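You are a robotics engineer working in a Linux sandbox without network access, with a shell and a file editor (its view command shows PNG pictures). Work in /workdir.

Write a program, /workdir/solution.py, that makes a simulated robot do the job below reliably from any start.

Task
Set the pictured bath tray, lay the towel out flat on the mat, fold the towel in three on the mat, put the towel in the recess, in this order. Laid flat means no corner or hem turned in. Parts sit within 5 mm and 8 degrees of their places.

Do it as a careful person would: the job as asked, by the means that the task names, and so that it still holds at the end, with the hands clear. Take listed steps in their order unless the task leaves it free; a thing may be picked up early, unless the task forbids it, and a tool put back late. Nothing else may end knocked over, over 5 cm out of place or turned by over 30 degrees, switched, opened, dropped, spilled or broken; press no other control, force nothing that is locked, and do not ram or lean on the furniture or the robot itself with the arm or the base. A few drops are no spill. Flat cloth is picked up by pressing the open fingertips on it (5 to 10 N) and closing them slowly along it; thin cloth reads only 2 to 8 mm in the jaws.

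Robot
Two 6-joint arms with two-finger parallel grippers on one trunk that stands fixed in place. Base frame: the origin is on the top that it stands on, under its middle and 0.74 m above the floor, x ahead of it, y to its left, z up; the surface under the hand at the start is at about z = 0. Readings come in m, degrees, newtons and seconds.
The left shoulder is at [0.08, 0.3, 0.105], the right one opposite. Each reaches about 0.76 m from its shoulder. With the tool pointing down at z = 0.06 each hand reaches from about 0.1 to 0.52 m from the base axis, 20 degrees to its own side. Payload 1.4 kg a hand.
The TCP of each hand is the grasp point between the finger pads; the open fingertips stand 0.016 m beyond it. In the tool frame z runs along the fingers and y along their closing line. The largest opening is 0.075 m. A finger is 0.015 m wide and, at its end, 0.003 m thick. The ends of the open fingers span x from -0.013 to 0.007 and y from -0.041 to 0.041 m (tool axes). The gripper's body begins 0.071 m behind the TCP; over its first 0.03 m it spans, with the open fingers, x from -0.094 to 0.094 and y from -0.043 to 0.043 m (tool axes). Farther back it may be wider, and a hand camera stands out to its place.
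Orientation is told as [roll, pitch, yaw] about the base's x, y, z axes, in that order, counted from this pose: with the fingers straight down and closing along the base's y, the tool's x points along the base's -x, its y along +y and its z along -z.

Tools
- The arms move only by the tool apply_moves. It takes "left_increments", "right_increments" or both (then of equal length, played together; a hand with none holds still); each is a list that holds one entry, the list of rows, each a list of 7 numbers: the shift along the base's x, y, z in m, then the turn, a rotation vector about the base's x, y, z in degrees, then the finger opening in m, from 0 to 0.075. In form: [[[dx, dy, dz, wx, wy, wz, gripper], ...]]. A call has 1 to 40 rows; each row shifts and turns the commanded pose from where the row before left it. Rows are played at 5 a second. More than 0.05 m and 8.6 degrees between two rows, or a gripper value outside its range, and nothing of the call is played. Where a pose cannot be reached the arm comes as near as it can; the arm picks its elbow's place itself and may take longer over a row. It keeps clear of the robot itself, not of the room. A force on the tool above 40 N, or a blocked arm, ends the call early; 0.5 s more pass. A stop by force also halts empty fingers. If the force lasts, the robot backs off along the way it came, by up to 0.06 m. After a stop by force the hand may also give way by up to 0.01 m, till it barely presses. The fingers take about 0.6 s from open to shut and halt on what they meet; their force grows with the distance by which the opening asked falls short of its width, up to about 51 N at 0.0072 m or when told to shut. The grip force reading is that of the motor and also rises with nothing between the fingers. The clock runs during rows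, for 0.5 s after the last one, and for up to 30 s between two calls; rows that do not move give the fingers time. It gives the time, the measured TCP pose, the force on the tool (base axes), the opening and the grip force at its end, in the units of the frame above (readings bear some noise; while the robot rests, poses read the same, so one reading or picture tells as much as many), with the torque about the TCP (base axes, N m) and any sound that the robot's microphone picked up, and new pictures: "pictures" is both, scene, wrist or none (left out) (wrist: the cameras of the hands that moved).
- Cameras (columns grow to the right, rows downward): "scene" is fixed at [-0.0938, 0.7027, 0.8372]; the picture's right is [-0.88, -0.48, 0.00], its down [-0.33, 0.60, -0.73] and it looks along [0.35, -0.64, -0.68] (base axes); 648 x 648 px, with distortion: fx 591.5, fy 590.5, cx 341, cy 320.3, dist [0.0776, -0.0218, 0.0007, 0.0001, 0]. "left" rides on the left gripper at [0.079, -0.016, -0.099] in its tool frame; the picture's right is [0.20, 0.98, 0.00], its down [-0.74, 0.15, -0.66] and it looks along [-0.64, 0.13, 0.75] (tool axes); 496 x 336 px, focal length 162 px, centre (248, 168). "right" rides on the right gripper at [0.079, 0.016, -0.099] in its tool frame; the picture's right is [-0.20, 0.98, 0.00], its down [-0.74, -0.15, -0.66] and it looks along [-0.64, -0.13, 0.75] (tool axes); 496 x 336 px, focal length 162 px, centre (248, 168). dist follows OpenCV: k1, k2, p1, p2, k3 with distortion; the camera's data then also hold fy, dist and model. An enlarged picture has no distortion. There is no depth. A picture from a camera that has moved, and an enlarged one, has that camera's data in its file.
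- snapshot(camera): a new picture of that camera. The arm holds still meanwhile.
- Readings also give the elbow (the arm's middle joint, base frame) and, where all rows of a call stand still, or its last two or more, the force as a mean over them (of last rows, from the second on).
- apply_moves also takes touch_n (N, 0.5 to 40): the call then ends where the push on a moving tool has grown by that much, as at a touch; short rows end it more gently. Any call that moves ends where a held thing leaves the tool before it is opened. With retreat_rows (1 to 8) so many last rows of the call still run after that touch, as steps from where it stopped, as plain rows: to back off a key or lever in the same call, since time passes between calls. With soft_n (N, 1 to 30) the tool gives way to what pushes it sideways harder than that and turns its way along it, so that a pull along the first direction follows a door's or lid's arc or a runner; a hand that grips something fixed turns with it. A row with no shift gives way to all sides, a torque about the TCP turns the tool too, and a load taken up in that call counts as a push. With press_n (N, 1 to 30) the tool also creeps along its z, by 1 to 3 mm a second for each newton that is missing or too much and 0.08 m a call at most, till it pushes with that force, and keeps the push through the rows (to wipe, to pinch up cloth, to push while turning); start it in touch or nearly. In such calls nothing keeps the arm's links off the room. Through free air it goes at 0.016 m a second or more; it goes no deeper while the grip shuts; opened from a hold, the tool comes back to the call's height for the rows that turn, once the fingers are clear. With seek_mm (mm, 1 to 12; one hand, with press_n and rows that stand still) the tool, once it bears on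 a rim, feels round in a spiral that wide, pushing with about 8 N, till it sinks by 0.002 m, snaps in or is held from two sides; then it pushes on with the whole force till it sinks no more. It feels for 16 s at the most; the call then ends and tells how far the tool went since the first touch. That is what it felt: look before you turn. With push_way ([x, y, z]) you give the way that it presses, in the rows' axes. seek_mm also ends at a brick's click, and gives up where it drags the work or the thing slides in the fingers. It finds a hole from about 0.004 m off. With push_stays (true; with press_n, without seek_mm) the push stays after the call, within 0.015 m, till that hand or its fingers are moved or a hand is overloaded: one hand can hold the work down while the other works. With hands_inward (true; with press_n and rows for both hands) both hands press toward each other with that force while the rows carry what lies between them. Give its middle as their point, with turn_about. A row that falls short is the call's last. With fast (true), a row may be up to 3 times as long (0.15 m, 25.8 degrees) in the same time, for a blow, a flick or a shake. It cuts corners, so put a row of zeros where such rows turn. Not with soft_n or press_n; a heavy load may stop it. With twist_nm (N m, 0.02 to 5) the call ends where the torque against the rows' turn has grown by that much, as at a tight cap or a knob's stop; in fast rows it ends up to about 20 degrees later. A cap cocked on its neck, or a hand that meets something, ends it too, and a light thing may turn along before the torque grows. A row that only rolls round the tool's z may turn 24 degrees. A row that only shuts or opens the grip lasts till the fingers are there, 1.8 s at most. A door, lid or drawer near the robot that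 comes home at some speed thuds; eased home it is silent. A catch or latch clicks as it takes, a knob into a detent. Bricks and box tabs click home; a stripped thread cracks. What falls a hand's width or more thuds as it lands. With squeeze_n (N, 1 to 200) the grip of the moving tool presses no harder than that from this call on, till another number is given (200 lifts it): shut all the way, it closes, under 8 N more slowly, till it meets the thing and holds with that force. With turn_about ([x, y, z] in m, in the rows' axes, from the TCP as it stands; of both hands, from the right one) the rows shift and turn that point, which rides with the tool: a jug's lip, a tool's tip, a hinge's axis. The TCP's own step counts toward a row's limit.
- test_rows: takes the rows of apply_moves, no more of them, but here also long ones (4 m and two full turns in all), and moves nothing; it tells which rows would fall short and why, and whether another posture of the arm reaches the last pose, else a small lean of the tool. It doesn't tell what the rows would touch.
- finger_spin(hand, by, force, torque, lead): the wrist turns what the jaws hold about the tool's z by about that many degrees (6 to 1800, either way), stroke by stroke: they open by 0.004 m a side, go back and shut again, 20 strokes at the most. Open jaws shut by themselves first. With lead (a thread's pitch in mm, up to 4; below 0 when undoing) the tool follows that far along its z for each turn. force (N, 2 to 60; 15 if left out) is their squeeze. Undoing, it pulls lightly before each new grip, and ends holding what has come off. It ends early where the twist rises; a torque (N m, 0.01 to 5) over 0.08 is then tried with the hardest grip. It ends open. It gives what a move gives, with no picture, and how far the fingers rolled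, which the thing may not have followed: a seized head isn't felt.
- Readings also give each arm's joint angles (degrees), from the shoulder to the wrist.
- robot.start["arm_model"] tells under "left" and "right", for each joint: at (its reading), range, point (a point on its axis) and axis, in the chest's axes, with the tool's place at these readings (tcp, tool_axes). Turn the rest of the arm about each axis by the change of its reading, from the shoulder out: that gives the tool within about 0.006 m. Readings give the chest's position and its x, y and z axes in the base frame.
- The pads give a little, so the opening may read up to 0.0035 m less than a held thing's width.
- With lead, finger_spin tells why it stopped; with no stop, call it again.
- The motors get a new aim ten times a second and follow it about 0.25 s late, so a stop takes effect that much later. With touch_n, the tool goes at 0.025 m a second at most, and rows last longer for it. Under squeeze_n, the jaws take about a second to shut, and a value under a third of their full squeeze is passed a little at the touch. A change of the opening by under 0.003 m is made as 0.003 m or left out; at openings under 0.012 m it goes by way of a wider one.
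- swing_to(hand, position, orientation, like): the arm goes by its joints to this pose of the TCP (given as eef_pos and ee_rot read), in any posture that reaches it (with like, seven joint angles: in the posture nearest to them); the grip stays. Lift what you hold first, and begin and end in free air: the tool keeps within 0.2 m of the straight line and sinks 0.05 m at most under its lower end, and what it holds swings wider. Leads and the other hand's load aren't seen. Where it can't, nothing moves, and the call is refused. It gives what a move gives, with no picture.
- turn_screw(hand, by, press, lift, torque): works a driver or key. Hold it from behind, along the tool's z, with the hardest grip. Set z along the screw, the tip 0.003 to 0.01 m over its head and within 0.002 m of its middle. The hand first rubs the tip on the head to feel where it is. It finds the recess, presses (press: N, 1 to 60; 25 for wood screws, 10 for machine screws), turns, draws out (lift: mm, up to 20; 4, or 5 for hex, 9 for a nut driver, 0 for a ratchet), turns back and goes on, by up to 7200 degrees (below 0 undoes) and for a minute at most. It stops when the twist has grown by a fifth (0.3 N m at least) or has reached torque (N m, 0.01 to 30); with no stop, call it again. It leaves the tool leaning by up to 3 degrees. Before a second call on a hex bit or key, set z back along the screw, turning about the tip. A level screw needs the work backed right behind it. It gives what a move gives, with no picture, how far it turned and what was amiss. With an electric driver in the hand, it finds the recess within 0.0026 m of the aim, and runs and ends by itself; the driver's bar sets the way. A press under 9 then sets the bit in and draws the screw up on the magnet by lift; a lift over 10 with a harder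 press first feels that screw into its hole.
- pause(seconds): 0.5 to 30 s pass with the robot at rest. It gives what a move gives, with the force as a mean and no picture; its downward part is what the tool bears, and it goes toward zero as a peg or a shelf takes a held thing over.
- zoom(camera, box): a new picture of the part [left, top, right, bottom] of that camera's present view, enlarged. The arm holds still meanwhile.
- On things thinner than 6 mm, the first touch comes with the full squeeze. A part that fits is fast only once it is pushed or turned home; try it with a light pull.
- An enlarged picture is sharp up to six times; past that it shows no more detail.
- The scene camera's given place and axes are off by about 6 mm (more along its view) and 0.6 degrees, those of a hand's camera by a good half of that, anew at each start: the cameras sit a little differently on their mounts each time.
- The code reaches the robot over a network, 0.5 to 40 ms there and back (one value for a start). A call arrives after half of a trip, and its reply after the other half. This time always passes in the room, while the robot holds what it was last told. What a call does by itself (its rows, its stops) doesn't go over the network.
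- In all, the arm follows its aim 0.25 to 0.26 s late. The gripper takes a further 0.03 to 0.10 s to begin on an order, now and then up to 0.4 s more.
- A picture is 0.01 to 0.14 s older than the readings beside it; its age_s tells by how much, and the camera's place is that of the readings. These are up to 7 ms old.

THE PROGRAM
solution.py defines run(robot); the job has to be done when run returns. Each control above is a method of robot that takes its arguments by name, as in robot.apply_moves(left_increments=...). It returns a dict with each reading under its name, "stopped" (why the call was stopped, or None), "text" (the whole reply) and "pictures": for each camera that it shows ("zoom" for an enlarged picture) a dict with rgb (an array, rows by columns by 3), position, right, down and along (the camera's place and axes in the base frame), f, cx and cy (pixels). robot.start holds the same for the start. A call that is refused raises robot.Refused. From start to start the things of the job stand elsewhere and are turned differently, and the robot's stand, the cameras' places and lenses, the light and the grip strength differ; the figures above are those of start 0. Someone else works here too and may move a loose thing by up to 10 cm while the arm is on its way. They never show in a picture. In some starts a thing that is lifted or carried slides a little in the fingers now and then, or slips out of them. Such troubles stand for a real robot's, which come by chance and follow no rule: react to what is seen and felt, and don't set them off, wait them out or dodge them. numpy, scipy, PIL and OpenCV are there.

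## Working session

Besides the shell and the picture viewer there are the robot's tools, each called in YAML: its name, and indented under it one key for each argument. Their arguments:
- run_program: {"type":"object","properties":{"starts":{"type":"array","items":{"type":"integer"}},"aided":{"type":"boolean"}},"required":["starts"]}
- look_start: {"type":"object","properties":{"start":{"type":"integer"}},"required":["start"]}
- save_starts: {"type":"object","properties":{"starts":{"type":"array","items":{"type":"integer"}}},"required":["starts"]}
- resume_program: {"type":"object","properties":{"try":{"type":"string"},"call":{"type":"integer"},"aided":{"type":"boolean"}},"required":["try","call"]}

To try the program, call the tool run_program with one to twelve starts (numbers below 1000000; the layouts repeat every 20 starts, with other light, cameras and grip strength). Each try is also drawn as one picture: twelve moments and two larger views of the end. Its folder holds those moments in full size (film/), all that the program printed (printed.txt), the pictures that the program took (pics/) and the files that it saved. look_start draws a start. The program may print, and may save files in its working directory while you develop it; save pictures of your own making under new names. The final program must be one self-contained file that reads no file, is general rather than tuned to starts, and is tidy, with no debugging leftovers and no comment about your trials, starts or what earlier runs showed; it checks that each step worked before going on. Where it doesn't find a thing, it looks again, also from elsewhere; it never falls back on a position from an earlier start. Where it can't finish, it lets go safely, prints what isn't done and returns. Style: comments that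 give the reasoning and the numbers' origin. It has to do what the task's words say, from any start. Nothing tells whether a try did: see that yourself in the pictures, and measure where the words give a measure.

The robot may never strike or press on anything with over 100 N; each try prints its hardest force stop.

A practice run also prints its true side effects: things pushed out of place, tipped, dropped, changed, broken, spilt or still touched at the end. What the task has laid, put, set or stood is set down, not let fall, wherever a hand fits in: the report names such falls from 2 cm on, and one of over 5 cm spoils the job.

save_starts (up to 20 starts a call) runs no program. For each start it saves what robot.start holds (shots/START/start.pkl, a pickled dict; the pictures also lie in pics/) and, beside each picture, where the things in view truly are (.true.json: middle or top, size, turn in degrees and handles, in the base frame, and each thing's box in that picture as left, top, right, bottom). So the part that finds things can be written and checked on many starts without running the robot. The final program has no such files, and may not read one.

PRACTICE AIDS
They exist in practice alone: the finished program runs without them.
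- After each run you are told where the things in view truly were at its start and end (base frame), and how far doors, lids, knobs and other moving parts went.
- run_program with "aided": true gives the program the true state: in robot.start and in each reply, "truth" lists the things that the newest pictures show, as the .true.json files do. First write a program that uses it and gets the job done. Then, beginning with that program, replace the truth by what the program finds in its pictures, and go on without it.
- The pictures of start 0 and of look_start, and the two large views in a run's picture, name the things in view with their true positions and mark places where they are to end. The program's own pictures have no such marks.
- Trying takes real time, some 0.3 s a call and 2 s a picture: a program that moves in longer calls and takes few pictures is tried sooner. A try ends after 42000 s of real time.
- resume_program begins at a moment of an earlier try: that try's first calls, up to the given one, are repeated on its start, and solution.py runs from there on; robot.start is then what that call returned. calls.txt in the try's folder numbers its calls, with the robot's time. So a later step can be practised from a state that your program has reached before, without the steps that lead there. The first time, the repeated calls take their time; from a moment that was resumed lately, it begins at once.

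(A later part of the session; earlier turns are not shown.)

```bash
cd /workdir; cat src/a_geometry.py src/g_main.py
```

```text
import collections
import contextlib
import copy
import functools
import heapq
import itertools
import math
import re

import cv2
import numpy as np
from scipy import ndimage
from scipy.interpolate import make_interp_spline
from scipy.optimize import differential_evolution
from scipy.spatial.distance import cdist
from scipy.spatial.transform import Rotation

# Lengths are in metres and angles in radians unless a name or comment says degrees.
# A pose is a 4x4 matrix in the base frame.
DEG = math.pi / 180
UP = np.array([0.0, 0.0, 1.0])
FULL_OPEN = 0.075
PINCH = 0.034  # the opening from which the fingers gather a ridge of cloth
AJAR = 0.014  # nearly shut fingers hide least from the camera; below 0.012 they move slowly
TIP = 0.016  # the fingertips stand this far beyond the TCP


class Trouble(Exception):
    """A step could not be done; the text says which."""


class CutShort(Trouble):
    """The robot could not follow a move to its end, though nothing was in the way."""


class OutOfReach(Trouble):
    """The hand has no way to take a part as it lies."""


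def excused():
    """For steps of a recovery, which has to go on whether or not they work."""
    return contextlib.suppress(Trouble)


# ---------------------------------------------------------------- geometry

def rot(vector):
    return cv2.Rodrigues(np.asarray(vector, float))[0]


def rotvec(matrix):
    return Rotation.from_matrix(matrix).as_rotvec()


def pose(place, axes=None):
    result = np.eye(4)
    result[:3, 3] = place
    if axes is not None:
        result[:3, :3] = axes
    return result


def flat_pose(x, y, yaw, z=0.0):
    return pose([x, y, z], rot(yaw * UP))


def apply(frame, points):
    return np.asarray(points, float) @ frame[:3, :3].T + frame[:3, 3]


def inverse(frame):
    return pose(-frame[:3, :3].T @ frame[:3, 3], frame[:3, :3].T)


def nudged(frame, step):
    """The pose shifted by step[:3] and turned about its own origin by step[3:] (base axes)."""
    return pose(frame[:3, 3] + step[:3], rot(step[3:]) @ frame[:3, :3])


def shifted(frame, shift):
    return pose(frame[:3, 3] + shift, frame[:3, :3])


def between(start, end, share):
    turn = rotvec(end[:3, :3] @ start[:3, :3].T)
    return nudged(start, share * np.r_[end[:3, 3] - start[:3, 3], turn])


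def norm(vector):
    return float(np.linalg.norm(vector))


def unit(vector):
    return np.asarray(vector, float) / max(norm(vector), 1e-12)


def heading(vector):
    return math.atan2(vector[1], vector[0])


def level(angle):
    return np.array([math.cos(angle), math.sin(angle), 0.0])


def wrap(angle, period=2 * math.pi):
    return (angle + period / 2) % period - period / 2


def tool_axes(yaw, tilt=0.0, toward=None):
    """Fingers down, turned by yaw, then leant by tilt so that they point toward a heading."""
    toward = yaw if toward is None else toward
    return rot(tilt * level(toward - 90 * DEG)) @ rot(yaw * UP) @ np.diag([-1.0, 1.0, -1.0])


def box_corners(xs, ys, zs):
    return np.array(list(itertools.product(xs, ys, zs)), float)


def solid_distance(gaps):
    """Signed distance to a solid from the gaps to its pairs of faces (last axis)."""
    return np.linalg.norm(np.maximum(gaps, 0), axis=-1) + np.minimum(gaps.max(axis=-1), 0)


def hand_solids(width):
    """Convex parts of the hand in the tool frame: two wedge fingers and the body.

    Tip and body sizes are from the robot's description, the wedges from its pictures."""
    wedge = np.vstack([box_corners((-0.008, 0.007), (0, 0.003), (TIP,)),
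                       box_corners((-0.085, 0.007), (0, 0.022), (-0.062, -0.075))])
    fingers = [(wedge + [0, width / 2, 0]) * [1, side, 1] for side in (-1, 1)]
    return fingers + [box_corners((-0.09, -0.003), (-0.043, 0.043), (-0.064, -0.1))]


# Points about 1 cm apart on these solids: on a finger whose inner face is y = 0, and on the body.
FINGER_SKIN = np.array([(x, y, TIP - 0.078 * share) for share in np.linspace(0, 1, 9)
                        for x in np.linspace(-0.008 - 0.077 * share, 0.007, 2 + round(7 * share))
                        for y in (0, 0.003 + 0.019 * share)])
BODY_SKIN = box_corners(np.linspace(-0.09, -0.003, 7), np.linspace(-0.043, 0.043, 7), (-0.064, -0.095))


def fingers_skin(width):
    finger = FINGER_SKIN + [0, width / 2, 0]
    return np.vstack([finger, finger * [1, -1, 1]])


def as_balls(points):
    return np.column_stack([points, np.zeros(len(points))])


def ball_gaps(balls, others):
    return cdist(balls[:, :3], others[:, :3]) - others[:, 3] - balls[:, 3:]


# ---------------------------------------------------------------- the arm

class Arm:
    """One arm: base yaw, three pitches, wrist yaw and roll.

    Joint vectors are motor angles. `error` holds what the calibration has learnt of how the
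    real arm differs from them, so `hand` and `solve` deal in true poses."""

    # With these motor angles the upper arm stands upright and the tool points along +x.
    STRAIGHT = np.radians([0, 0, 90, 0, 90, 0])
    AXES = np.array([[0, 0, 1], [0, 1, 0], [0, 1, 0], [0, 1, 0], [0, 0, 1], [1, 0, 0]], float)
    # One sigma of the unknowns: joint zeros (the description's 2 to 6 degrees), sag per N m
    # of four joints, the camera's seat (shift, turn) and the arm's foot (shift, lean).
    ERROR_SIGMA = np.r_[[2.5 * DEG] * 6, np.radians([0.3, 0.3, 1.0, 1.0]),
                        [0.0035] * 3, [0.4 * DEG] * 3, [0.0015] * 3, [0.2 * DEG] * 2]

    def __init__(self, name, start):
        self.name = name
        model = start["arm_model"][name]
        self.used = [i for i, axis in enumerate(model["axis"]) if any(axis)]
        self.limits = np.radians(model["range"])[self.used]
        frame, points, axes = pose(start["chest position"]), [], []
        for i, angle in zip(self.used, self.STRAIGHT):
            axis, point = unit(model["axis"][i]), np.array(model["point"][i])
            points.append(apply(frame, point))
            axes.append(frame[:3, :3] @ axis)
            turn = rot(axis * (angle - model["at"][i] * DEG))
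            frame = frame @ pose(point - turn @ point, turn)
        self.signs = np.sign(np.sum(np.array(axes) * self.AXES, axis=1))
        points[4] = points[5] = np.array([points[4][0], points[0][1], points[5][2]])  # where both axes cross
        self.foot = points[0]
        self.base = np.array([[*self.foot[:2], z, 0.052] for z in (0.03, 0.1)])  # as balls
        self.plate = np.array([[self.foot[0], self.foot[1] + y, z, 0.035]
                               for y in np.linspace(-0.08, 0.08, 7) for z in (0.015, 0.048)])
        self.links = np.diff(points + [apply(frame, model["tcp"])], axis=0) * [1, 0, 1]
        self.error = np.zeros(len(self.ERROR_SIGMA))
        self.margin = 0.0  # extra room from the robot's own parts, once its guard has stopped the arm
        # Friction stops each joint about this far short of its command.
        self.lag = np.radians([0.28, 0.68, 0.83, 0.5, 0.38, 0.6])
        self.read(start)
        self.command = self.q.copy()
        self.grip = min(self.width, FULL_OPEN)
        self.mount = inverse(self.chain(self.q)[0]) @ camera_pose(start["pictures"][name])

    def read(self, reply):
        axes = Rotation.from_euler("xyz", reply[self.name + "_ee_rot"], degrees=True).as_matrix()
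        self.read_pose(pose(reply[self.name + "_eef_pos"], axes @ tool_axes(0)),
                       np.radians(reply[self.name + "_joint angles"])[self.used])
        self.width, self.force = reply[self.name + "_gripper_width"], norm(reply[self.name + "_ft_force"])

    def read_pose(self, tool, rough):
        """Poses are read ten times finer than the joints, so the angles are taken from them."""
        fine = self.unchain(tool)
        self.q = fine if fine is not None and np.abs(fine - rough).max() < 2 * DEG else rough

    def chain(self, q):
        """Tool pose, joint points and joint axes of a perfect arm."""
        axes, place, points, hinges = np.eye(3), self.foot, [], []
        for axis, link, sign, angle in zip(self.AXES, self.links, self.signs, q - self.STRAIGHT):
            points.append(place)
            hinges.append(sign * axes @ axis)
            axes = axes @ rot(axis * sign * angle)
            place = place + axes @ link
        tool = axes @ np.array([[0, 0, 1.0], [0, 1, 0], [-1, 0, 0]])
        return pose(place, tool), np.array(points), np.array(hinges)

    def unchain(self, tool):
        """The inverse of `chain` with the elbow up, or None."""
        wrist = apply(tool, [self.links[5][2], 0, -self.links[5][0]]) - self.foot
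        swing = heading(wrist)
        along, across, up = rot(-swing * UP) @ tool[:3, 2]
        pitch, yaw = math.atan2(-up, along), math.asin(np.clip(across, -1, 1))
        r = math.hypot(*wrist[:2]) - self.links[0][0] - self.links[3][0] * math.cos(pitch)
        z = wrist[2] - self.links[0][2] + self.links[3][0] * math.sin(pitch)
        upper, fore = norm(self.links[1]), norm(self.links[2])
        cosine = (r * r + z * z - upper * upper - fore * fore) / (2 * upper * fore)
        if abs(cosine) > 1:
            return None
        bend = math.acos(cosine)
        shoulder = math.atan2(r, z) - math.atan2(fore * math.sin(bend), upper + fore * cosine)
        elbow = bend - math.atan2(self.links[2][0], self.links[2][2])
        closing = (rot(swing * UP) @ rot([0, pitch, 0]) @ rot(yaw * UP)).T @ tool[:3, 1]
        angles = [swing, shoulder, elbow, wrap(pitch - shoulder - elbow), yaw,
                  math.atan2(closing[2], closing[1])]
        return self.STRAIGHT + self.signs * angles

    def load(self, q):
        """Rough gravity torque (N m) on the three pitches and the wrist yaw; sag grows with it."""
        _, shoulder, elbow, wrist, yaw, _ = (q - self.STRAIGHT) * self.signs
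        pitch = shoulder + elbow + wrist
        hand = 1.5 * math.cos(pitch) * math.cos(yaw)
        fore = hand + 5.0 * math.cos(shoulder + elbow - 0.24)
        return np.array([fore + 8.3 * math.sin(shoulder), fore, hand,
                         -self.signs[4] * math.sin(pitch) * math.sin(yaw)])

    def slip(self, q):
        """True joint angles less the motors' angles."""
        return self.error[:6] + np.r_[0, self.error[6:10] * self.load(q), 0]

    def stand(self):
        """Shift and lean of the whole arm about its foot."""
        lean = rot(np.r_[self.error[19:21], 0])
        return pose(self.foot + self.error[16:19] - lean @ self.foot, lean)

    def hand(self, q=None):
        q = self.q if q is None else q
        return self.stand() @ self.chain(q + self.slip(q))[0]

    def camera(self, q=None):
        return self.hand(q) @ nudged(self.mount, self.error[10:16])

    def camera_slopes(self, q):
        """How the camera shifts and turns with each entry of `error`."""
        tool, points, hinges = self.chain(q + self.slip(q))
        eye = apply(tool, self.mount[:3, 3])
        joints = np.vstack([np.cross(hinges, eye - points).T, hinges.T])
        lean = np.vstack([np.cross(np.eye(3)[:2], eye - self.foot).T, np.eye(3)[:, :2]])
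        return np.hstack([joints, joints[:, 1:5] * self.load(q), np.kron(np.eye(2), tool[:3, :3]),
                          np.eye(6)[:, :3], lean])

    def solve(self, tool, margin=2.5 * DEG):
        """Motor angles that put the real hand at this pose, or None."""
        true = self.unchain(inverse(self.stand()) @ tool)
        if true is None:
            return None
        q = true - self.slip(true - self.slip(true))
        # A nearly straight elbow (14 degrees) makes the joints race, so it counts as a limit.
        inside = (q > self.limits[:, 0] + margin).all() and (q < self.limits[:, 1] - margin).all()
        return q if inside and q[2] > 28 * DEG else None

    def bearing(self, place):
        return heading(np.asarray(place[:2]) - self.foot[:2])

    def links_as_balls(self, q):
        """Balls (x, y, z, radius) round the camera with its stalk, the motors and the links."""
        tool, joints, hinges = self.chain(q + self.slip(q))
        eye = self.mount[:3, 3]
        local = [[*(eye + [0.003, 0, -0.004]), 0.019], [*(eye * [0.65, 1, 1.08]), 0.012],
                 [*(eye * [0.3, 1, 1.08]), 0.012], [-0.044, 0, -0.125, 0.04]]
        balls = [[*apply(tool, ball[:3]), ball[3]] for ball in local]
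        balls += [[*joints[4], 0.04], [*(joints[4] + 0.06 * self.signs[4] * hinges[4]), 0.037]]
        for a, b in zip(joints[1:3], joints[2:4]):
            balls += [[*(a + share * (b - a)), 0.048] for share in (0.25, 0.5, 0.75, 1)]
        return np.array(balls)

    def own_gap(self, q, width):
        """How far the hand is from being stopped at its own foot or upper arm by the robot's guard.

        The guard goes by the motors' angles. These balls fit what `test_rows` tells of it to about 8 mm."""
        tool, (foot, shoulder, elbow, *_), _ = self.chain(q)
        hand = np.vstack([as_balls(apply(tool, np.vstack([fingers_skin(width), BODY_SKIN]))),
                          [*apply(tool, self.mount[:3, 3] + [0.005, 0, -0.053]), 0.016],
                          [*apply(tool, [-0.044, 0, -0.125]), 0.055]])
        own = [[*(foot + (shoulder - foot) * [1.1, 1.1, 0.8]), 0.045]]
        own += [[*(shoulder + share * (elbow - shoulder)), 0.053] for share in np.linspace(0.2, 1, 9)]
        return ball_gaps(hand, np.vstack([self.plate, own])).min() - 0.003 - self.margin

    def leeway(self, q):
        """How far the joints are from where the arm's errors would bring them to their ends.

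        A nearly straight elbow magnifies these errors, so it gets much more room."""
        return min((np.minimum(q - self.limits[:, 0], self.limits[:, 1] - q) - 5 * DEG).min(), (q[2] - 42 * DEG) / 3)

    def bulk(self, q):
        """The whole arm as a few balls."""
        hand = apply(self.hand(q), [[-0.005, 0, -0.01], [-0.045, 0, -0.075]])
        return np.vstack([np.column_stack([hand, [0.045, 0.068]]), self.links_as_balls(q)])

    def aims(self, path):
        """Commands for a path of postures: each joint is sent past its aim by its friction's lag."""
        place, commands = self.q, [self.command]
        for q in path:
            moves = abs(q - place) > 0.06 * DEG
            commands.append(np.where(moves, q + self.lag * np.sign(q - place), commands[-1]))
            place = np.where(moves, q, place)
        return commands

    def anchor(self, before, commands):
        """Infer the standing command from where the joints came to rest, as it cannot be read.

        A joint that was last sent one way lags on that side; without known commands (after
        a stop or a press) its own movement tells the side."""
        if commands is None:
            side = np.where(abs(self.q - before) > 0.15 * DEG, np.sign(self.q - before), 0)
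        else:
            side = np.zeros(6)
            for step in np.diff(commands, axis=0):
                side = np.where(step != 0, np.sign(step), side)
        self.command = self.q + np.where(side != 0, side * self.lag, np.clip(self.command - before, -self.lag, self.lag))

    def rows(self, commands, grips):
        tools = [self.chain(q)[0] for q in commands]
        return [[*(b[:3, 3] - a[:3, 3]), *(rotvec(b[:3, :3] @ a[:3, :3].T) / DEG), grip]
                for a, b, grip in zip(tools, tools[1:], grips)]


def camera_pose(picture):
    u, _, v = np.linalg.svd(np.array([picture["right"], picture["down"], picture["along"]]).T)
    return pose(picture["position"], u @ v)




# ---------------------------------------------------------------- the job

def attempt(step, *arguments, tries=1):
    """Run a step, again if it fails, and tell whether it was done. A useless picture can also break a fit."""
    for _ in range(tries):
        try:
            step(*arguments)
            return True
        except (Trouble, ValueError, cv2.error) as trouble:
            print(f"Trouble: {trouble}.")
            note('FAILED', traceback.format_exc() if not isinstance(trouble, Trouble) else trouble)
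    return False


def calibrate_over(rig, arm, frame, x_range, y_range):
    """Calibrate an arm over a patch of tray or mat, with the other one out of the way."""
    rig.travel(rig.other(arm), np.radians(REST[rig.other(arm).name]))
    calibrate(rig, arm, apply(frame, table_grid(x_range, y_range, 0.09).reshape(-1, 3)))


def set_tray(setter):
    """Put the parts in, in the card's order, till a look over the tray shows them all in place."""
    for _ in range(3):
        attempt(setter.review)
        missing = setter.missing()
        if not missing:
            return
        for thing in missing:
            if not attempt(setter.put, thing):
                setter.free_hand()


def run(robot):
    rig = Rig(robot)
    if not attempt(find_workplace, rig, tries=2):
        print("Not done: anything, as tray and mat were not found.")
        return
    setter, handler = TraySetter(rig), TowelHandler(rig)
    attempt(calibrate_over, rig, setter.arm, rig.survey.tray, (-0.14, 0.15), (-0.09, 0.1), tries=2)
    set_tray(setter)
    note('TRAY DONE', setter.placed)
    attempt(calibrate_over, rig, rig.other(setter.arm), rig.survey.mat, (-0.18, 0.19), (-0.25, 0), tries=2)
    towel_done = attempt(handler.work)
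    handler.let_go()
    note('TOWEL DONE', towel_done)
    attempt(rig.travel, rig.left, np.radians(REST["left"]))
    set_tray(setter)  # the hands have passed close by the parts since
    for arm in rig.arms:
        attempt(rig.travel, arm, np.radians(REST[arm.name]))
    undone = [f"the {thing.name} is not in its place" for thing in setter.missing()]
    undone += [] if towel_done else ["the towel does not lie folded in the recess"]
    print("Not done: " + "; ".join(undone) + "." if undone else "The tray is set and the folded towel lies in its recess.")
```

```bash
cd /workdir; cat src/c_motion.py
```

```text
# ---------------------------------------------------------------- keeping clear

class Room:
    """What the arms must keep clear of."""

    def __init__(self, survey):
        self.survey = survey
        self.things = {}  # the tray's parts by name, as far as they have been found
        self.strangers = np.zeros((0, 4))  # balls round whatever else stands about

    def clearance(self, balls, but=()):
        """The least gap between the balls and the room, leaving out the things named."""
        points, tray = balls[:, :3], self.survey.tray
        local = apply(inverse(tray), points)
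        # The scene camera's post rises between the arms.
        gaps = [card_clearance(points, tray), WALL_X - local[:, 0],
                np.hypot(np.maximum(points[:, 0] - 0.05, 0), points[:, 1]) - 0.05]
        if "table" not in but:
            gaps.append(points[:, 2])
        if "tray" not in but:
            in_recess = (RECESS_HALF - abs(local[:, :2] - [0, RECESS_Y])).min(axis=1)
            gaps.append(np.maximum(solid_distance(abs(local) - np.r_[TRAY_HALF, TRAY_TOP]), in_recess))
        least = (np.min(gaps, axis=0) - balls[:, 3]).min()
        low = balls[points[:, 2] - balls[:, 3] < 0.14]
        if len(low):
            reach = low[:, :3].min(axis=0) - 0.11, low[:, :3].max(axis=0) + 0.11
            for name, thing in self.things.items():
                if name not in but and (thing.middle > reach[0]).all() and (thing.middle < reach[1]).all():
                    least = min(least, (thing.distance(low[:, :3]) - low[:, 3]).min())
            strangers = self.strangers[((self.strangers[:, :3] > reach[0]) & (self.strangers[:, :3] < reach[1])).all(axis=1)]
            if len(strangers):
                least = min(least, ball_gaps(low, strangers).min())
        return float(least)

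    def note_strangers(self, views, spots):
        """Put balls round whatever else stands on these spots: what looks colourful from every side.

        White caps and labels pass for table, so such a thing counts as tall as a bottle
        unless two pictures show bare table through the air above it."""
        tray = self.survey.tray
        known = [thing.corners() for thing in self.things.values()]
        known += [apply(tray, box_corners(*np.outer(TRAY_HALF, (-1, 1)), (0, TRAY_TOP))), apply(tray, CARD)]
        local = apply(inverse(tray), spots)
        free = (inside_rectangle(spots, self.survey.places[:3], TRAY_HALF) < -0.01) & (local[:, 1] < 0)
        spots = spots[free & (card_clearance(spots, tray) > 0.03)]
        points = spots + np.multiply.outer([0.01, 0.055], UP)[:, None]
        witnesses, plain = 0, 0
        for view in (view.without(known) for view in views):
            pixels = view.project(points)
            behind = apply(inverse(tray), view.on_plane(pixels, 0.0))
            shown = view.shows(pixels) & (view.depth(points) > 0.03) & (behind[..., 0] < WALL_X - 0.02)
            colourful = cv2.dilate(view.looks(like_clutter) * (view.hidden < 0.1), np.ones((5, 5)))
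            witnesses, plain = witnesses + shown, plain + (shown & (view.sample(pixels, colourful) < 0.3))
        # What was noted earlier stays only where these pictures don't show the place.
        seen = witnesses[0] >= 2
        stale = cdist(self.strangers[:, :2], spots[seen, :2]).min(axis=1, initial=1) < 0.005
        taken = seen & (plain[0] == 0)
        for thing in self.things.values():
            taken &= thing.distance(points[0]) > 0.012
            stale |= thing.distance(self.strangers[:, :3] * [1, 1, 0]) < 0.012
        self.strangers = self.strangers[~stale]
        for chosen, heights in ((taken, [0.008]), (taken & (plain[1] < 2), [0.03, 0.055, 0.078])):
            cells, counts = np.unique(np.round(spots[chosen, :2] / 0.012), axis=0, return_counts=True)
            balls = [[*(0.012 * cell), height, 0.013] for cell in cells[counts > 2] for height in heights]
            self.strangers = np.vstack([self.strangers, *balls])

    def follow_tray(self, before):
        """What stands on the tray goes with it."""
        change = self.survey.tray @ inverse(before)
        for thing in self.things.values():
            if (abs(apply(inverse(before), thing.middle)[:2]) < TRAY_HALF).all():
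                thing.frame = change @ thing.frame


# ---------------------------------------------------------------- moving and looking

def paced(curves, step=0.035, turn=5.5 * DEG):
    """Paths of equal length along curves {arm: share -> posture}, easing in and out.

    The default steps leave room under a row's limits (0.05 m, 8.6 degrees) for the joints' lag."""
    def posture(curve, share):
        q = curve(share)
        if q is None:
            raise Trouble("a pose on the way is out of reach")
        return q

    shares, costs = np.linspace(0, 1, 13), np.full(12, 1e-6)
    for arm, curve in curves.items():
        tools = [arm.chain(posture(curve, share))[0] for share in shares]
        costs = np.maximum(costs, [max(norm(b[:3, 3] - a[:3, 3]) / step, norm(rotvec(b[:3, :3] @ a[:3, :3].T)) / turn)
                                   for a, b in zip(tools, tools[1:])])
    count = math.ceil(costs.sum() + (1.5 if costs.sum() > 0.3 else 0))
    rows = np.arange(count) + 0.5
    speeds = np.minimum(1, np.minimum(rows / 1.2, (count - rows) / 1.8))
    shares = np.interp(np.cumsum(speeds) / speeds.sum(), np.r_[0, np.cumsum(costs)] / costs.sum(), shares)
    return {arm: [posture(curve, share) for share in shares] for arm, curve in curves.items()}


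def straight(arm, goal, start=None):
    """The curve that takes the hand along a straight line."""
    start = arm.hand() if start is None else start
    return lambda share: arm.solve(between(start, goal, share), margin=0.0)


def tips_at(place, axes):
    """The pose with the middle of the fingertips at this place."""
    return pose(place - TIP * axes[:, 2], axes)


def tips_of(tool):
    return apply(tool, [0, 0, TIP])


def bearing_edge(tilt):
    """The point of the fingertips (tool frame) that bears on a level top; a lean brings their edge down."""
    return np.array([0.006 * np.clip(tilt / (14 * DEG), -1, 1), 0, TIP])


def leaning(arm, tool, strict=False):
    """The posture for a pose, with the fingers leant about their tips as little as reach needs:
    outward when far or high, inward when close to the arm's foot.

    If no lean leaves the usual room, it gives the one that leaves most, or None when strict."""
    tips = tips_of(tool)

    @functools.cache
    def leant(angle):  # 1 degree of a joint counts as 2 mm
        q = arm.solve(tips_at(tips, rot(angle * level(arm.bearing(tips) - 90 * DEG)) @ tool[:3, :3]), 0.0)
        return (-math.inf, q) if q is None else (min(arm.own_gap(q, PINCH), 0.115 * arm.leeway(q)), q)

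    angles = np.radians(sorted(range(-48, 84, 6), key=abs))
    angle = next((angle for angle in angles if leant(angle)[0] > 0), None)
    if angle is None and strict:
        return None
    if angle is None:
        angle = max(angles, key=lambda angle: leant(angle)[0])
    for step in np.radians([3, 1.5, 0.75, 0.4, 0.2]) if angle else ():
        angle = max((angle - step, angle, angle + step), key=lambda angle: (min(leant(angle)[0], 0), -abs(angle)))
    return leant(angle)[1]


def through(arm, poses):
    """The curve on which the fingertips go straight from each pose to the next."""
    def posture(share):
        k = min(int(share * (len(poses) - 1)), len(poses) - 2)
        part, (a, b) = share * (len(poses) - 1) - k, poses[k:k + 2]
        return leaning(arm, tips_at(tips_of(a) + part * (tips_of(b) - tips_of(a)), between(a, b, part)[:3, :3]))
    return posture


def by_joints(start, goal):
    return lambda share: start + share * (goal - start)


def persistent(move):
    """A move that is cut short is planned anew from where it ended, with the command then better known."""
    @functools.wraps(move)
    def repeated(*arguments, **options):
        for _ in range(2):
            with contextlib.suppress(CutShort):
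                return move(*arguments, **options)
        return move(*arguments, **options)
    return repeated


class Rig:
    """Both arms with their cameras, and what is known of the room."""

    def __init__(self, robot):
        self.robot = robot
        self.arms = self.left, self.right = [Arm(name, robot.start) for name in ("left", "right")]
        self.survey = self.room = None
        self.casts = {arm: [] for arm in self.arms}
        self.lookouts = {arm: self.list_lookouts(arm) for arm in self.arms}

    def other(self, arm):
        return self.left if arm is self.right else self.right

    def call(self, control, **arguments):
        try:
            return getattr(self.robot, control)(**arguments)
        except self.robot.Refused as refusal:
            raise Trouble(f"the robot refused {control}: {refusal}") from refusal

    def move(self, paths, grips=None, rest=0, **options):
        """Run paths {arm: postures}, with openings {arm: one a row}, and then so many rows of rest."""
        grips = {arm: list((grips or {}).get(arm, [arm.grip])) for arm in paths}
        count = max(len(rows) for rows in [*paths.values(), *grips.values()]) + rest
        commands = {arm: arm.aims(path) for arm, path in paths.items()}
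        for arm in paths:
            commands[arm] += commands[arm][-1:] * (count + 1 - len(commands[arm]))
            grips[arm] += grips[arm][-1:] * (count - len(grips[arm]))
        row = 0
        while row < count:  # halve the rows that reversing joints have made too long
            steps = np.array([arm.rows(commands[arm][row:row + 2], [0])[0] for arm in paths])
            if max(np.linalg.norm(steps[:, :3], axis=1) / 0.049) < 1 > max(np.linalg.norm(steps[:, 3:6], axis=1) / 8.4):
                row += 1
                continue
            for arm in paths:
                commands[arm].insert(row + 1, (commands[arm][row] + commands[arm][row + 1]) / 2)
                grips[arm].insert(row, grips[arm][row])
            count += 1
        for first in range(0, count, 40):
            rows = {arm: arm.rows(commands[arm][first:first + 41], grips[arm][first:first + 40]) for arm in paths}
            before = {arm: arm.q for arm in paths}
            reply = self.call("apply_moves", **options,
                              **{arm.name + "_increments": [np.array(rows[arm]).tolist()] for arm in paths})
            for arm in self.arms:
                arm.read(reply)
            # A pose that the robot cannot take ends the call without counting as a stop.
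            short = any(float(way) > 0.003 for way in re.findall(r"short by ([\d.]+) m", reply["text"]))
            for arm in paths:
                arm.grip = rows[arm][-1][6]
                known = not (reply["stopped"] or short or "press_n" in options)
                arm.anchor(before[arm], commands[arm][first:first + 41] if known else None)
                if short and re.search(arm.name + r" hand out of reach[^\n]*would meet", reply["text"]):
                    arm.margin = min(arm.margin + 0.005, 0.015)
                if arm.q[2] < 18 * DEG:
                    self.unbend(arm)
            if reply["stopped"]:
                raise Trouble(f"a move was {reply['stopped']}")
            if short:
                note('CUT', re.findall(r"(\w+) hand out of reach[^\n]*?\((row[^\n]*?m) and", reply["text"]))
                raise CutShort("a move was cut short")

    def unbend(self, arm):
        """Rows are poses, and a nearly straight arm may answer them by bending its elbow the wrong way."""
        q = leaning(arm, arm.hand())
        if q is not None:
            tool, like = arm.chain(q)[0], np.zeros(7)
            like[arm.used] = q / DEG
            angles = Rotation.from_matrix(tool[:3, :3] @ tool_axes(0).T).as_euler("xyz", degrees=True)
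            arm.read(self.call("swing_to", hand=arm.name, position=tool[:3, 3].tolist(),
                               orientation=angles.tolist(), like=like.tolist()))
            arm.command = q
            note('UNBEND', arm.name, arm.q / DEG, q / DEG)

    def set_grip(self, widths, rest=0, **options):
        self.move({arm: [] for arm in widths}, {arm: [width] for arm, width in widths.items()}, rest, **options)

    @persistent
    def slide(self, goals, step=0.035, rest=0, **options):
        """Take the hands {arm: pose} there along straight lines."""
        self.move(paced({arm: straight(arm, goal) for arm, goal in goals.items()}, step), rest=rest, **options)

    def sweep(self, keys, step=0.03, grips=None):
        """Take the fingertips through poses {arm: [pose, ...]}, leaning the hands as reach needs."""
        lead = next(iter(keys))
        way = np.array([tips_of(tool) for tool in (lead.hand(), *keys[lead])])

        @persistent
        def go_on(legs=np.linalg.norm(np.diff(way, axis=0), axis=1)):
            ranges = np.linalg.norm(way - tips_of(lead.hand()), axis=1)
            passed = np.argmin(ranges[:-1] + ranges[1:] - legs)  # it is on the leg that needs no detour
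            self.move(paced({arm: through(arm, [arm.hand(), *poses[passed:]]) for arm, poses in keys.items()}, step), grips)

        go_on()

    def settle(self, goals, within, force=math.inf):
        """Work off what friction has left of the way to the poses, unless a hand meets this force."""
        for _ in range(3):
            off = {arm: arm.solve(goal, margin=0.0) for arm, goal in goals.items()
                   if norm(arm.hand()[:3, 3] - goal[:3, 3]) > within and arm.force < force}
            off = {arm: by_joints(arm.q, q) for arm, q in off.items() if q is not None}
            if off:
                with contextlib.suppress(CutShort):
                    self.move(paced(off), rest=1)

    def gap(self, arm, q, width=None, load=(), beside=None, near=(), daring=0.0):
        """The arm's clearance in a posture, also from its own foot and the other arm.

        `load` are points that ride with the tool, `beside` is the other arm's posture, `near` names
        what fingers and load are meant to come close to, and `daring` is added to the gap from the foot."""
        tool, other, links = arm.hand(q), self.other(arm), arm.links_as_balls(q)
        width = arm.width if width is None else width
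        fingers = as_balls(apply(tool, np.vstack([fingers_skin(width), *load])))
        body = np.vstack([as_balls(apply(tool, BODY_SKIN)), links])
        to_other = ball_gaps(np.vstack([fingers, body]), other.bulk(other.q if beside is None else beside)).min()
        # The guard keeps the arms up to 20 mm farther apart than these balls do.
        return min(self.room.clearance(fingers, near), self.room.clearance(body), arm.own_gap(q, width) + daring,
                   to_other - 0.022 - arm.margin)

    def route(self, arm, goal, **options):
        """Postures to pass on the way to a goal, and the least clearance on that way."""
        def raised(q, lift, angle):  # leaning the upper arm back raises the hand and draws it in
            return leaning(arm, shifted(arm.hand(q), lift * UP)) if lift else q - [0, angle * DEG, 0, 0, 0, 0]

        def usable(q):  # with the wrist over the foot, the least error in a pose swings the whole arm round
            return q is not None and arm.solve(arm.hand(q)) is not None and (arm.chain(q)[1][4] - arm.foot) @ level(q[0]) > 0.1

        def consider(vias):
            stops, gaps = [arm.q, *filter(usable, vias), goal], []
            for a, b in zip(stops, stops[1:]):
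                for share in np.linspace(0, 1, 2 + int(abs(b - a).max() / (4 * DEG))):
                    gaps.append(self.gap(arm, a + share * (b - a), **options))
                    if gaps[-1] <= best[1]:
                        return best
            return stops, min(gaps)

        # Near its ends a way cannot be clearer than the ends themselves.
        at_ends, best = min(self.gap(arm, q, **options) for q in (arm.q, goal)), (None, -math.inf)
        for lift, up, down in ((0, 0, 0), (0, 0, 12), (0, 12, 0), (0, 15, 15), (0.06, 1, 1), (0, 30, 30),
                               (0.12, 1, 1), (0, 45, 45)):
            if best[1] < min(0.025, at_ends - 0.003):
                best = consider([raised(q, lift, angle) for q, angle in ((arm.q, up), (goal, down)) if angle])
        # Where the way leads round something rather than over it, its stops are varied at random.
        for shake in np.random.default_rng(0).normal(0, 9 * DEG, (120, 2, 6)):
            if best[1] < min(0.012, at_ends - 0.003):
                vias = best[0][1:-1] or [(arm.q + goal) / 2]
                best = consider([via + step for via, step in zip(vias, shake)])
        return best[0], best[1] - min(0.0, at_ends)

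    @persistent
    def travel(self, arm, goal, grip=None, rest=0, **options):
        """Go to a posture through free air."""
        stops, least = self.route(arm, goal, width=max(arm.width, grip or 0), **options)
        if least < -0.003:
            raise Trouble(f"the {arm.name} arm has no clear way")
        path = [q for a, b in zip(stops, stops[1:]) for q in paced({arm: by_joints(a, b)})[arm]]
        # The fingers wait till the hand has left whatever it stood over.
        self.move({arm: path}, None if grip is None else {arm: [arm.grip] * (len(path) // 2) + [grip] * 3}, rest)

    def low_route(self, arm, goal, load):
        """Postures that take a load to a goal close above the table, round tall things rather than over them.

        An A* search on a 14 mm lattice about the direct way, backward, since the goal is the tighter
        end. None if it finds nothing."""
        ends = np.array([arm.hand(q)[:3, 3] for q in (goal, arm.q)])
        count = 2 + int(max(norm(ends[1] - ends[0]) / 0.016, abs(goal - arm.q).max() / (7 * DEG)))
        tools = [arm.hand(q) for q in np.linspace(goal, arm.q, count + 1)]
        feet = np.array([apply(tool, load)[:, 2].min() for tool in tools])
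        heights, aside = np.linspace(feet[0], feet[-1], count + 1), np.cross(UP, unit((ends[1] - ends[0]) * [1, 1, 0]))
        lowest = min(feet[0], feet[-1], 0.03) - 0.004  # flat cartons, which are hard to see, are 2 cm high

        @functools.cache
        def stop(k, side, lift):  # its posture, and the cost of a step to it: height, and a gap under 2 cm
            height = heights[k] + 0.014 * lift
            q = arm.solve(shifted(tools[k], 0.014 * side * aside + (height - feet[k]) * UP))
            gap = -1 if q is None or height < lowest else self.gap(arm, q, load=[load], near=("table",))
            return (q, max(height / 0.04, 1) + 40 * max(1 - gap / 0.02, 0) ** 2) if gap > 0 else None

        queue, done = [(0.0, 0.0, ((0, 0, 0),))], set()
        while queue and len(done) < 2500:
            _, cost, way = heapq.heappop(queue)
            if way[-1] == (count, 0, 0):
                return [arm.q, *(stop(*node)[0] for node in way[-2:0:-1]), goal]
            if way[-1] not in done:
                done.add(way[-1])
                for step in itertools.product((0, 1), (-1, 0, 1), (-1, 0, 1)):
                    node = k, side, lift = tuple(a + b for a, b in zip(way[-1], step))
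                    if node not in done and k <= count and stop(*node):
                        total = cost + math.hypot(*step) * stop(*node)[1]
                        heapq.heappush(queue, (total + 1.3 * math.hypot(count - k, side, lift), total, (*way, node)))
        return None

    @persistent
    def carry(self, arm, goal, load):
        """Carry a load low and at a moderate pace: what slips out from a height bounces and rolls away."""
        stops = self.low_route(arm, goal, load)
        if stops is None:
            return self.travel(arm, goal, rest=1, load=[load], near=("table",))
        way = make_interp_spline(np.linspace(0, 1, len(stops)), stops, k=1)
        self.move(paced({arm: way}, step=0.024), rest=1)

    @persistent
    def travel_together(self, goals, grip=None):
        """Take one or both arms to postures {arm: goal}, at once where that way is clear."""
        if len(goals) == 2:
            paths = paced({arm: by_joints(arm.q, goal) for arm, goal in goals.items()})
            if all(self.gap(arm, q, FULL_OPEN, beside=beside) > 0.015
                   for arm in goals for q, beside in zip(paths[arm], paths[self.other(arm)])):
                return self.move(paths, None if grip is None else {arm: [grip] for arm in goals})
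        for arm in sorted(goals, key=lambda arm: -self.route(arm, goals[arm])[1]):
            self.travel(arm, goals[arm], grip)

    def view(self, arm, picture):
        """A hand camera's picture, with both arms masked out."""
        view = View(picture, arm.camera(), self.casts[arm])
        for solid in hand_solids(arm.width):
            view.hide(apply(arm.hand(), solid))
        other = self.other(arm)
        view.hide_balls(np.vstack([other.bulk(other.q), arm.links_as_balls(arm.q)[6:], other.base, arm.base]))
        return view

    def look(self, arm, covers=()):
        """A picture from where the hand is; if it shows tray or mat, it also feeds the calibration.

        `covers` are convex solids that may hide these, besides the room's things and the towel."""
        picture = self.call("snapshot", camera=arm.name)["pictures"][arm.name]
        arm.read_pose(camera_pose(picture) @ inverse(arm.mount), arm.q)  # the arm may have crept on
        view = self.view(arm, picture)
        if self.survey:
            clear = view.without([*covers, *(thing.corners() for thing in self.room.things.values())])
            clear.hidden[cv2.dilate(view.looks(like_towel), np.ones((5, 5))) > 0.5] = 1
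            before = self.survey.tray
            view.frame, view.fitted = self.survey.locate(clear, arm, arm.q)
            self.room.follow_tray(before)
        return view

    def look_closer(self, arm, view, points):
        """An enlargement of the part of the last picture that holds these points."""
        pixels = view.project(points)
        low, high = pixels.min(axis=0), pixels.max(axis=0)
        size = view.size * np.clip(((high - low) / view.size).max(), 1 / 5, 1)
        corner = np.clip((low + high - size) / 2, 0, view.size - size)
        reply = self.call("zoom", camera=arm.name, box=[int(edge) for edge in (*corner, *(corner + size))])
        return self.view(arm, reply["pictures"]["zoom"]).at(view.frame)

    @staticmethod
    def list_lookouts(arm):
        """Postures with the hand above everything on the table, and their cameras' poses."""
        grid = itertools.product([0], (-25, -10, 5, 20, 35, 50), (40, 58, 76, 94, 112), (30, 55, 80),
                                 (40, 65, 90, 115, 140), (-110, -75, -40, 0, 40, 75, 110))
        postures = np.radians(list(grid))
        tools = np.array([arm.chain(q)[0] for q in postures])
        cameras = tools @ arm.mount
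        keep = (np.minimum(tools[:, 2, 3], cameras[:, 2, 3]) > 0.145) & (cameras[:, 2, 2] < -0.3)
        return postures[keep], cameras[keep]

    def lookout(self, arm, points, distance, elevation, earlier=()):
        """The posture that best shows the points: from about this distance and elevation,
        from other sides than the earlier views, and without a long way to go."""
        postures, cameras = self.lookouts[arm]
        blank = View({"rgb": np.zeros((336, 496, 3)), "f": 162, "cx": 248, "cy": 168}, arm.mount)
        for solid in hand_solids(AJAR):
            blank.hide(solid, 0.008)
        blank = blank.at(np.eye(4))
        options, scores = [], []
        for swing in arm.bearing(points.mean(axis=0)) + np.radians(np.arange(-60, 61, 15)):
            frames = pose(arm.foot, rot(swing * UP)) @ pose(-arm.foot) @ cameras
            sights = points - frames[:, None, :3, 3]
            ranges = np.linalg.norm(sights, axis=2)
            pixels = blank.project(sights @ frames[:, :3, :3])
            shown = blank.shows(pixels) * above(np.minimum(pixels, blank.size - pixels).min(axis=2), 14, 8)
            worth = shown * np.exp(-((np.arcsin(-sights[..., 2] / ranges) - elevation) / (35 * DEG)) ** 2
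                                   - (np.log(ranges / distance) / 0.8) ** 2)
            novelty = 1.0
            for view in earlier:
                old = (points - view.eye) / np.linalg.norm(points - view.eye, axis=1, keepdims=True)
                parallax = np.linalg.norm(sights / ranges[..., None] - old, axis=2)
                novelty = np.where(view.shows(view.project(points)), 0.6 * np.minimum(novelty, parallax / 0.6 + 0.05), novelty)
            options.append(postures + [arm.signs[0] * swing, 0, 0, 0, 0, 0])
            scores.append((worth * novelty).mean(axis=1) * shown.mean(axis=1)
                          * np.exp(-0.12 * abs(options[-1] - arm.q).max(axis=1)))
        options, scores, other = np.vstack(options), np.concatenate(scores), self.other(arm)
        best = (0.0, None)
        for k in np.argsort(-scores)[:400]:
            if scores[k] <= best[0]:
                break
            if self.gap(arm, options[k], FULL_OPEN) > 0.035:
                rays = points + np.linspace(0.1, 1, 12)[:, None, None] * (arm.camera(options[k])[:3, 3] - points)
                blocked = (card_clearance(rays, self.survey.tray) < 0).any(axis=0)
                arms = np.vstack([other.bulk(other.q), arm.links_as_balls(options[k])[6:]])
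                blocked |= (ball_gaps(as_balls(rays.reshape(-1, 3)), arms) < 0.005).reshape(12, len(points), -1).any(axis=(0, 2))
                score = scores[k] * (1 - blocked.mean()) ** 3
                if score > best[0] and self.route(arm, options[k])[1] > -0.002:
                    best = (score, k)
        if best[1] is None:
            raise Trouble(f"the {arm.name} arm has no place to look from")
        return options[best[1]]

    def look_at(self, arm, points, distance, elevation, earlier=()):
        self.travel(arm, self.lookout(arm, points, distance, elevation, earlier), AJAR, rest=1)
        return self.look(arm)


# The cameras look down from 0.47 m in these postures (degrees), with the hands above the card.
OVERVIEW = {"left": (12, -10, 76, 80, 65, 110), "right": (45, -10, 76, 80, 115, -110)}


def find_workplace(rig):
    """Find tray and mat, and calibrate both arms against them."""
    rig.move(paced({arm: by_joints(arm.q, arm.q - np.radians([0, 25, 0, 0, 0, 0])) for arm in rig.arms}))
    views = []
    for outward_turn in (0, 30, 60):
        goals = {arm: np.radians(OVERVIEW[arm.name]) - [outward_turn * DEG, 0, 0, 0, 0, 0] for arm in rig.arms}
        rig.move(paced({arm: by_joints(arm.q, q) for arm, q in goals.items()}), rest=1)
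        scene = rig.call("snapshot", camera="scene")["pictures"]["scene"]
        views += [View(scene, camera_pose(scene))] + [rig.look(arm) for arm in rig.arms]
        tray = find_rectangle(views, like_wood, TRAY_HALF, TRAY_TOP)
        mat = find_rectangle(views, like_mat, np.full(2, MAT_HALF), 0.0)
        if tray is None or mat is None:
            continue
        survey = Survey(rig.arms, tray, mat)
        if any([survey.locate(view.at(arm.camera()), arm, arm.q)[1] for arm, view in zip(rig.arms, views[-2:])]):
            rig.survey, rig.room = survey, Room(survey)
            return
    raise Trouble("tray and mat were not found")


def calibrate(rig, arm, points):
    """Look at points on tray or mat from three sides in working postures."""
    views = []
    for _ in range(6):
        views.append(rig.look_at(arm, points, 0.22, 55 * DEG, views))
        if sum(view.fitted for view in views) == 3:
            return
    raise Trouble(f"the {arm.name} camera does not recognise tray or mat")
```

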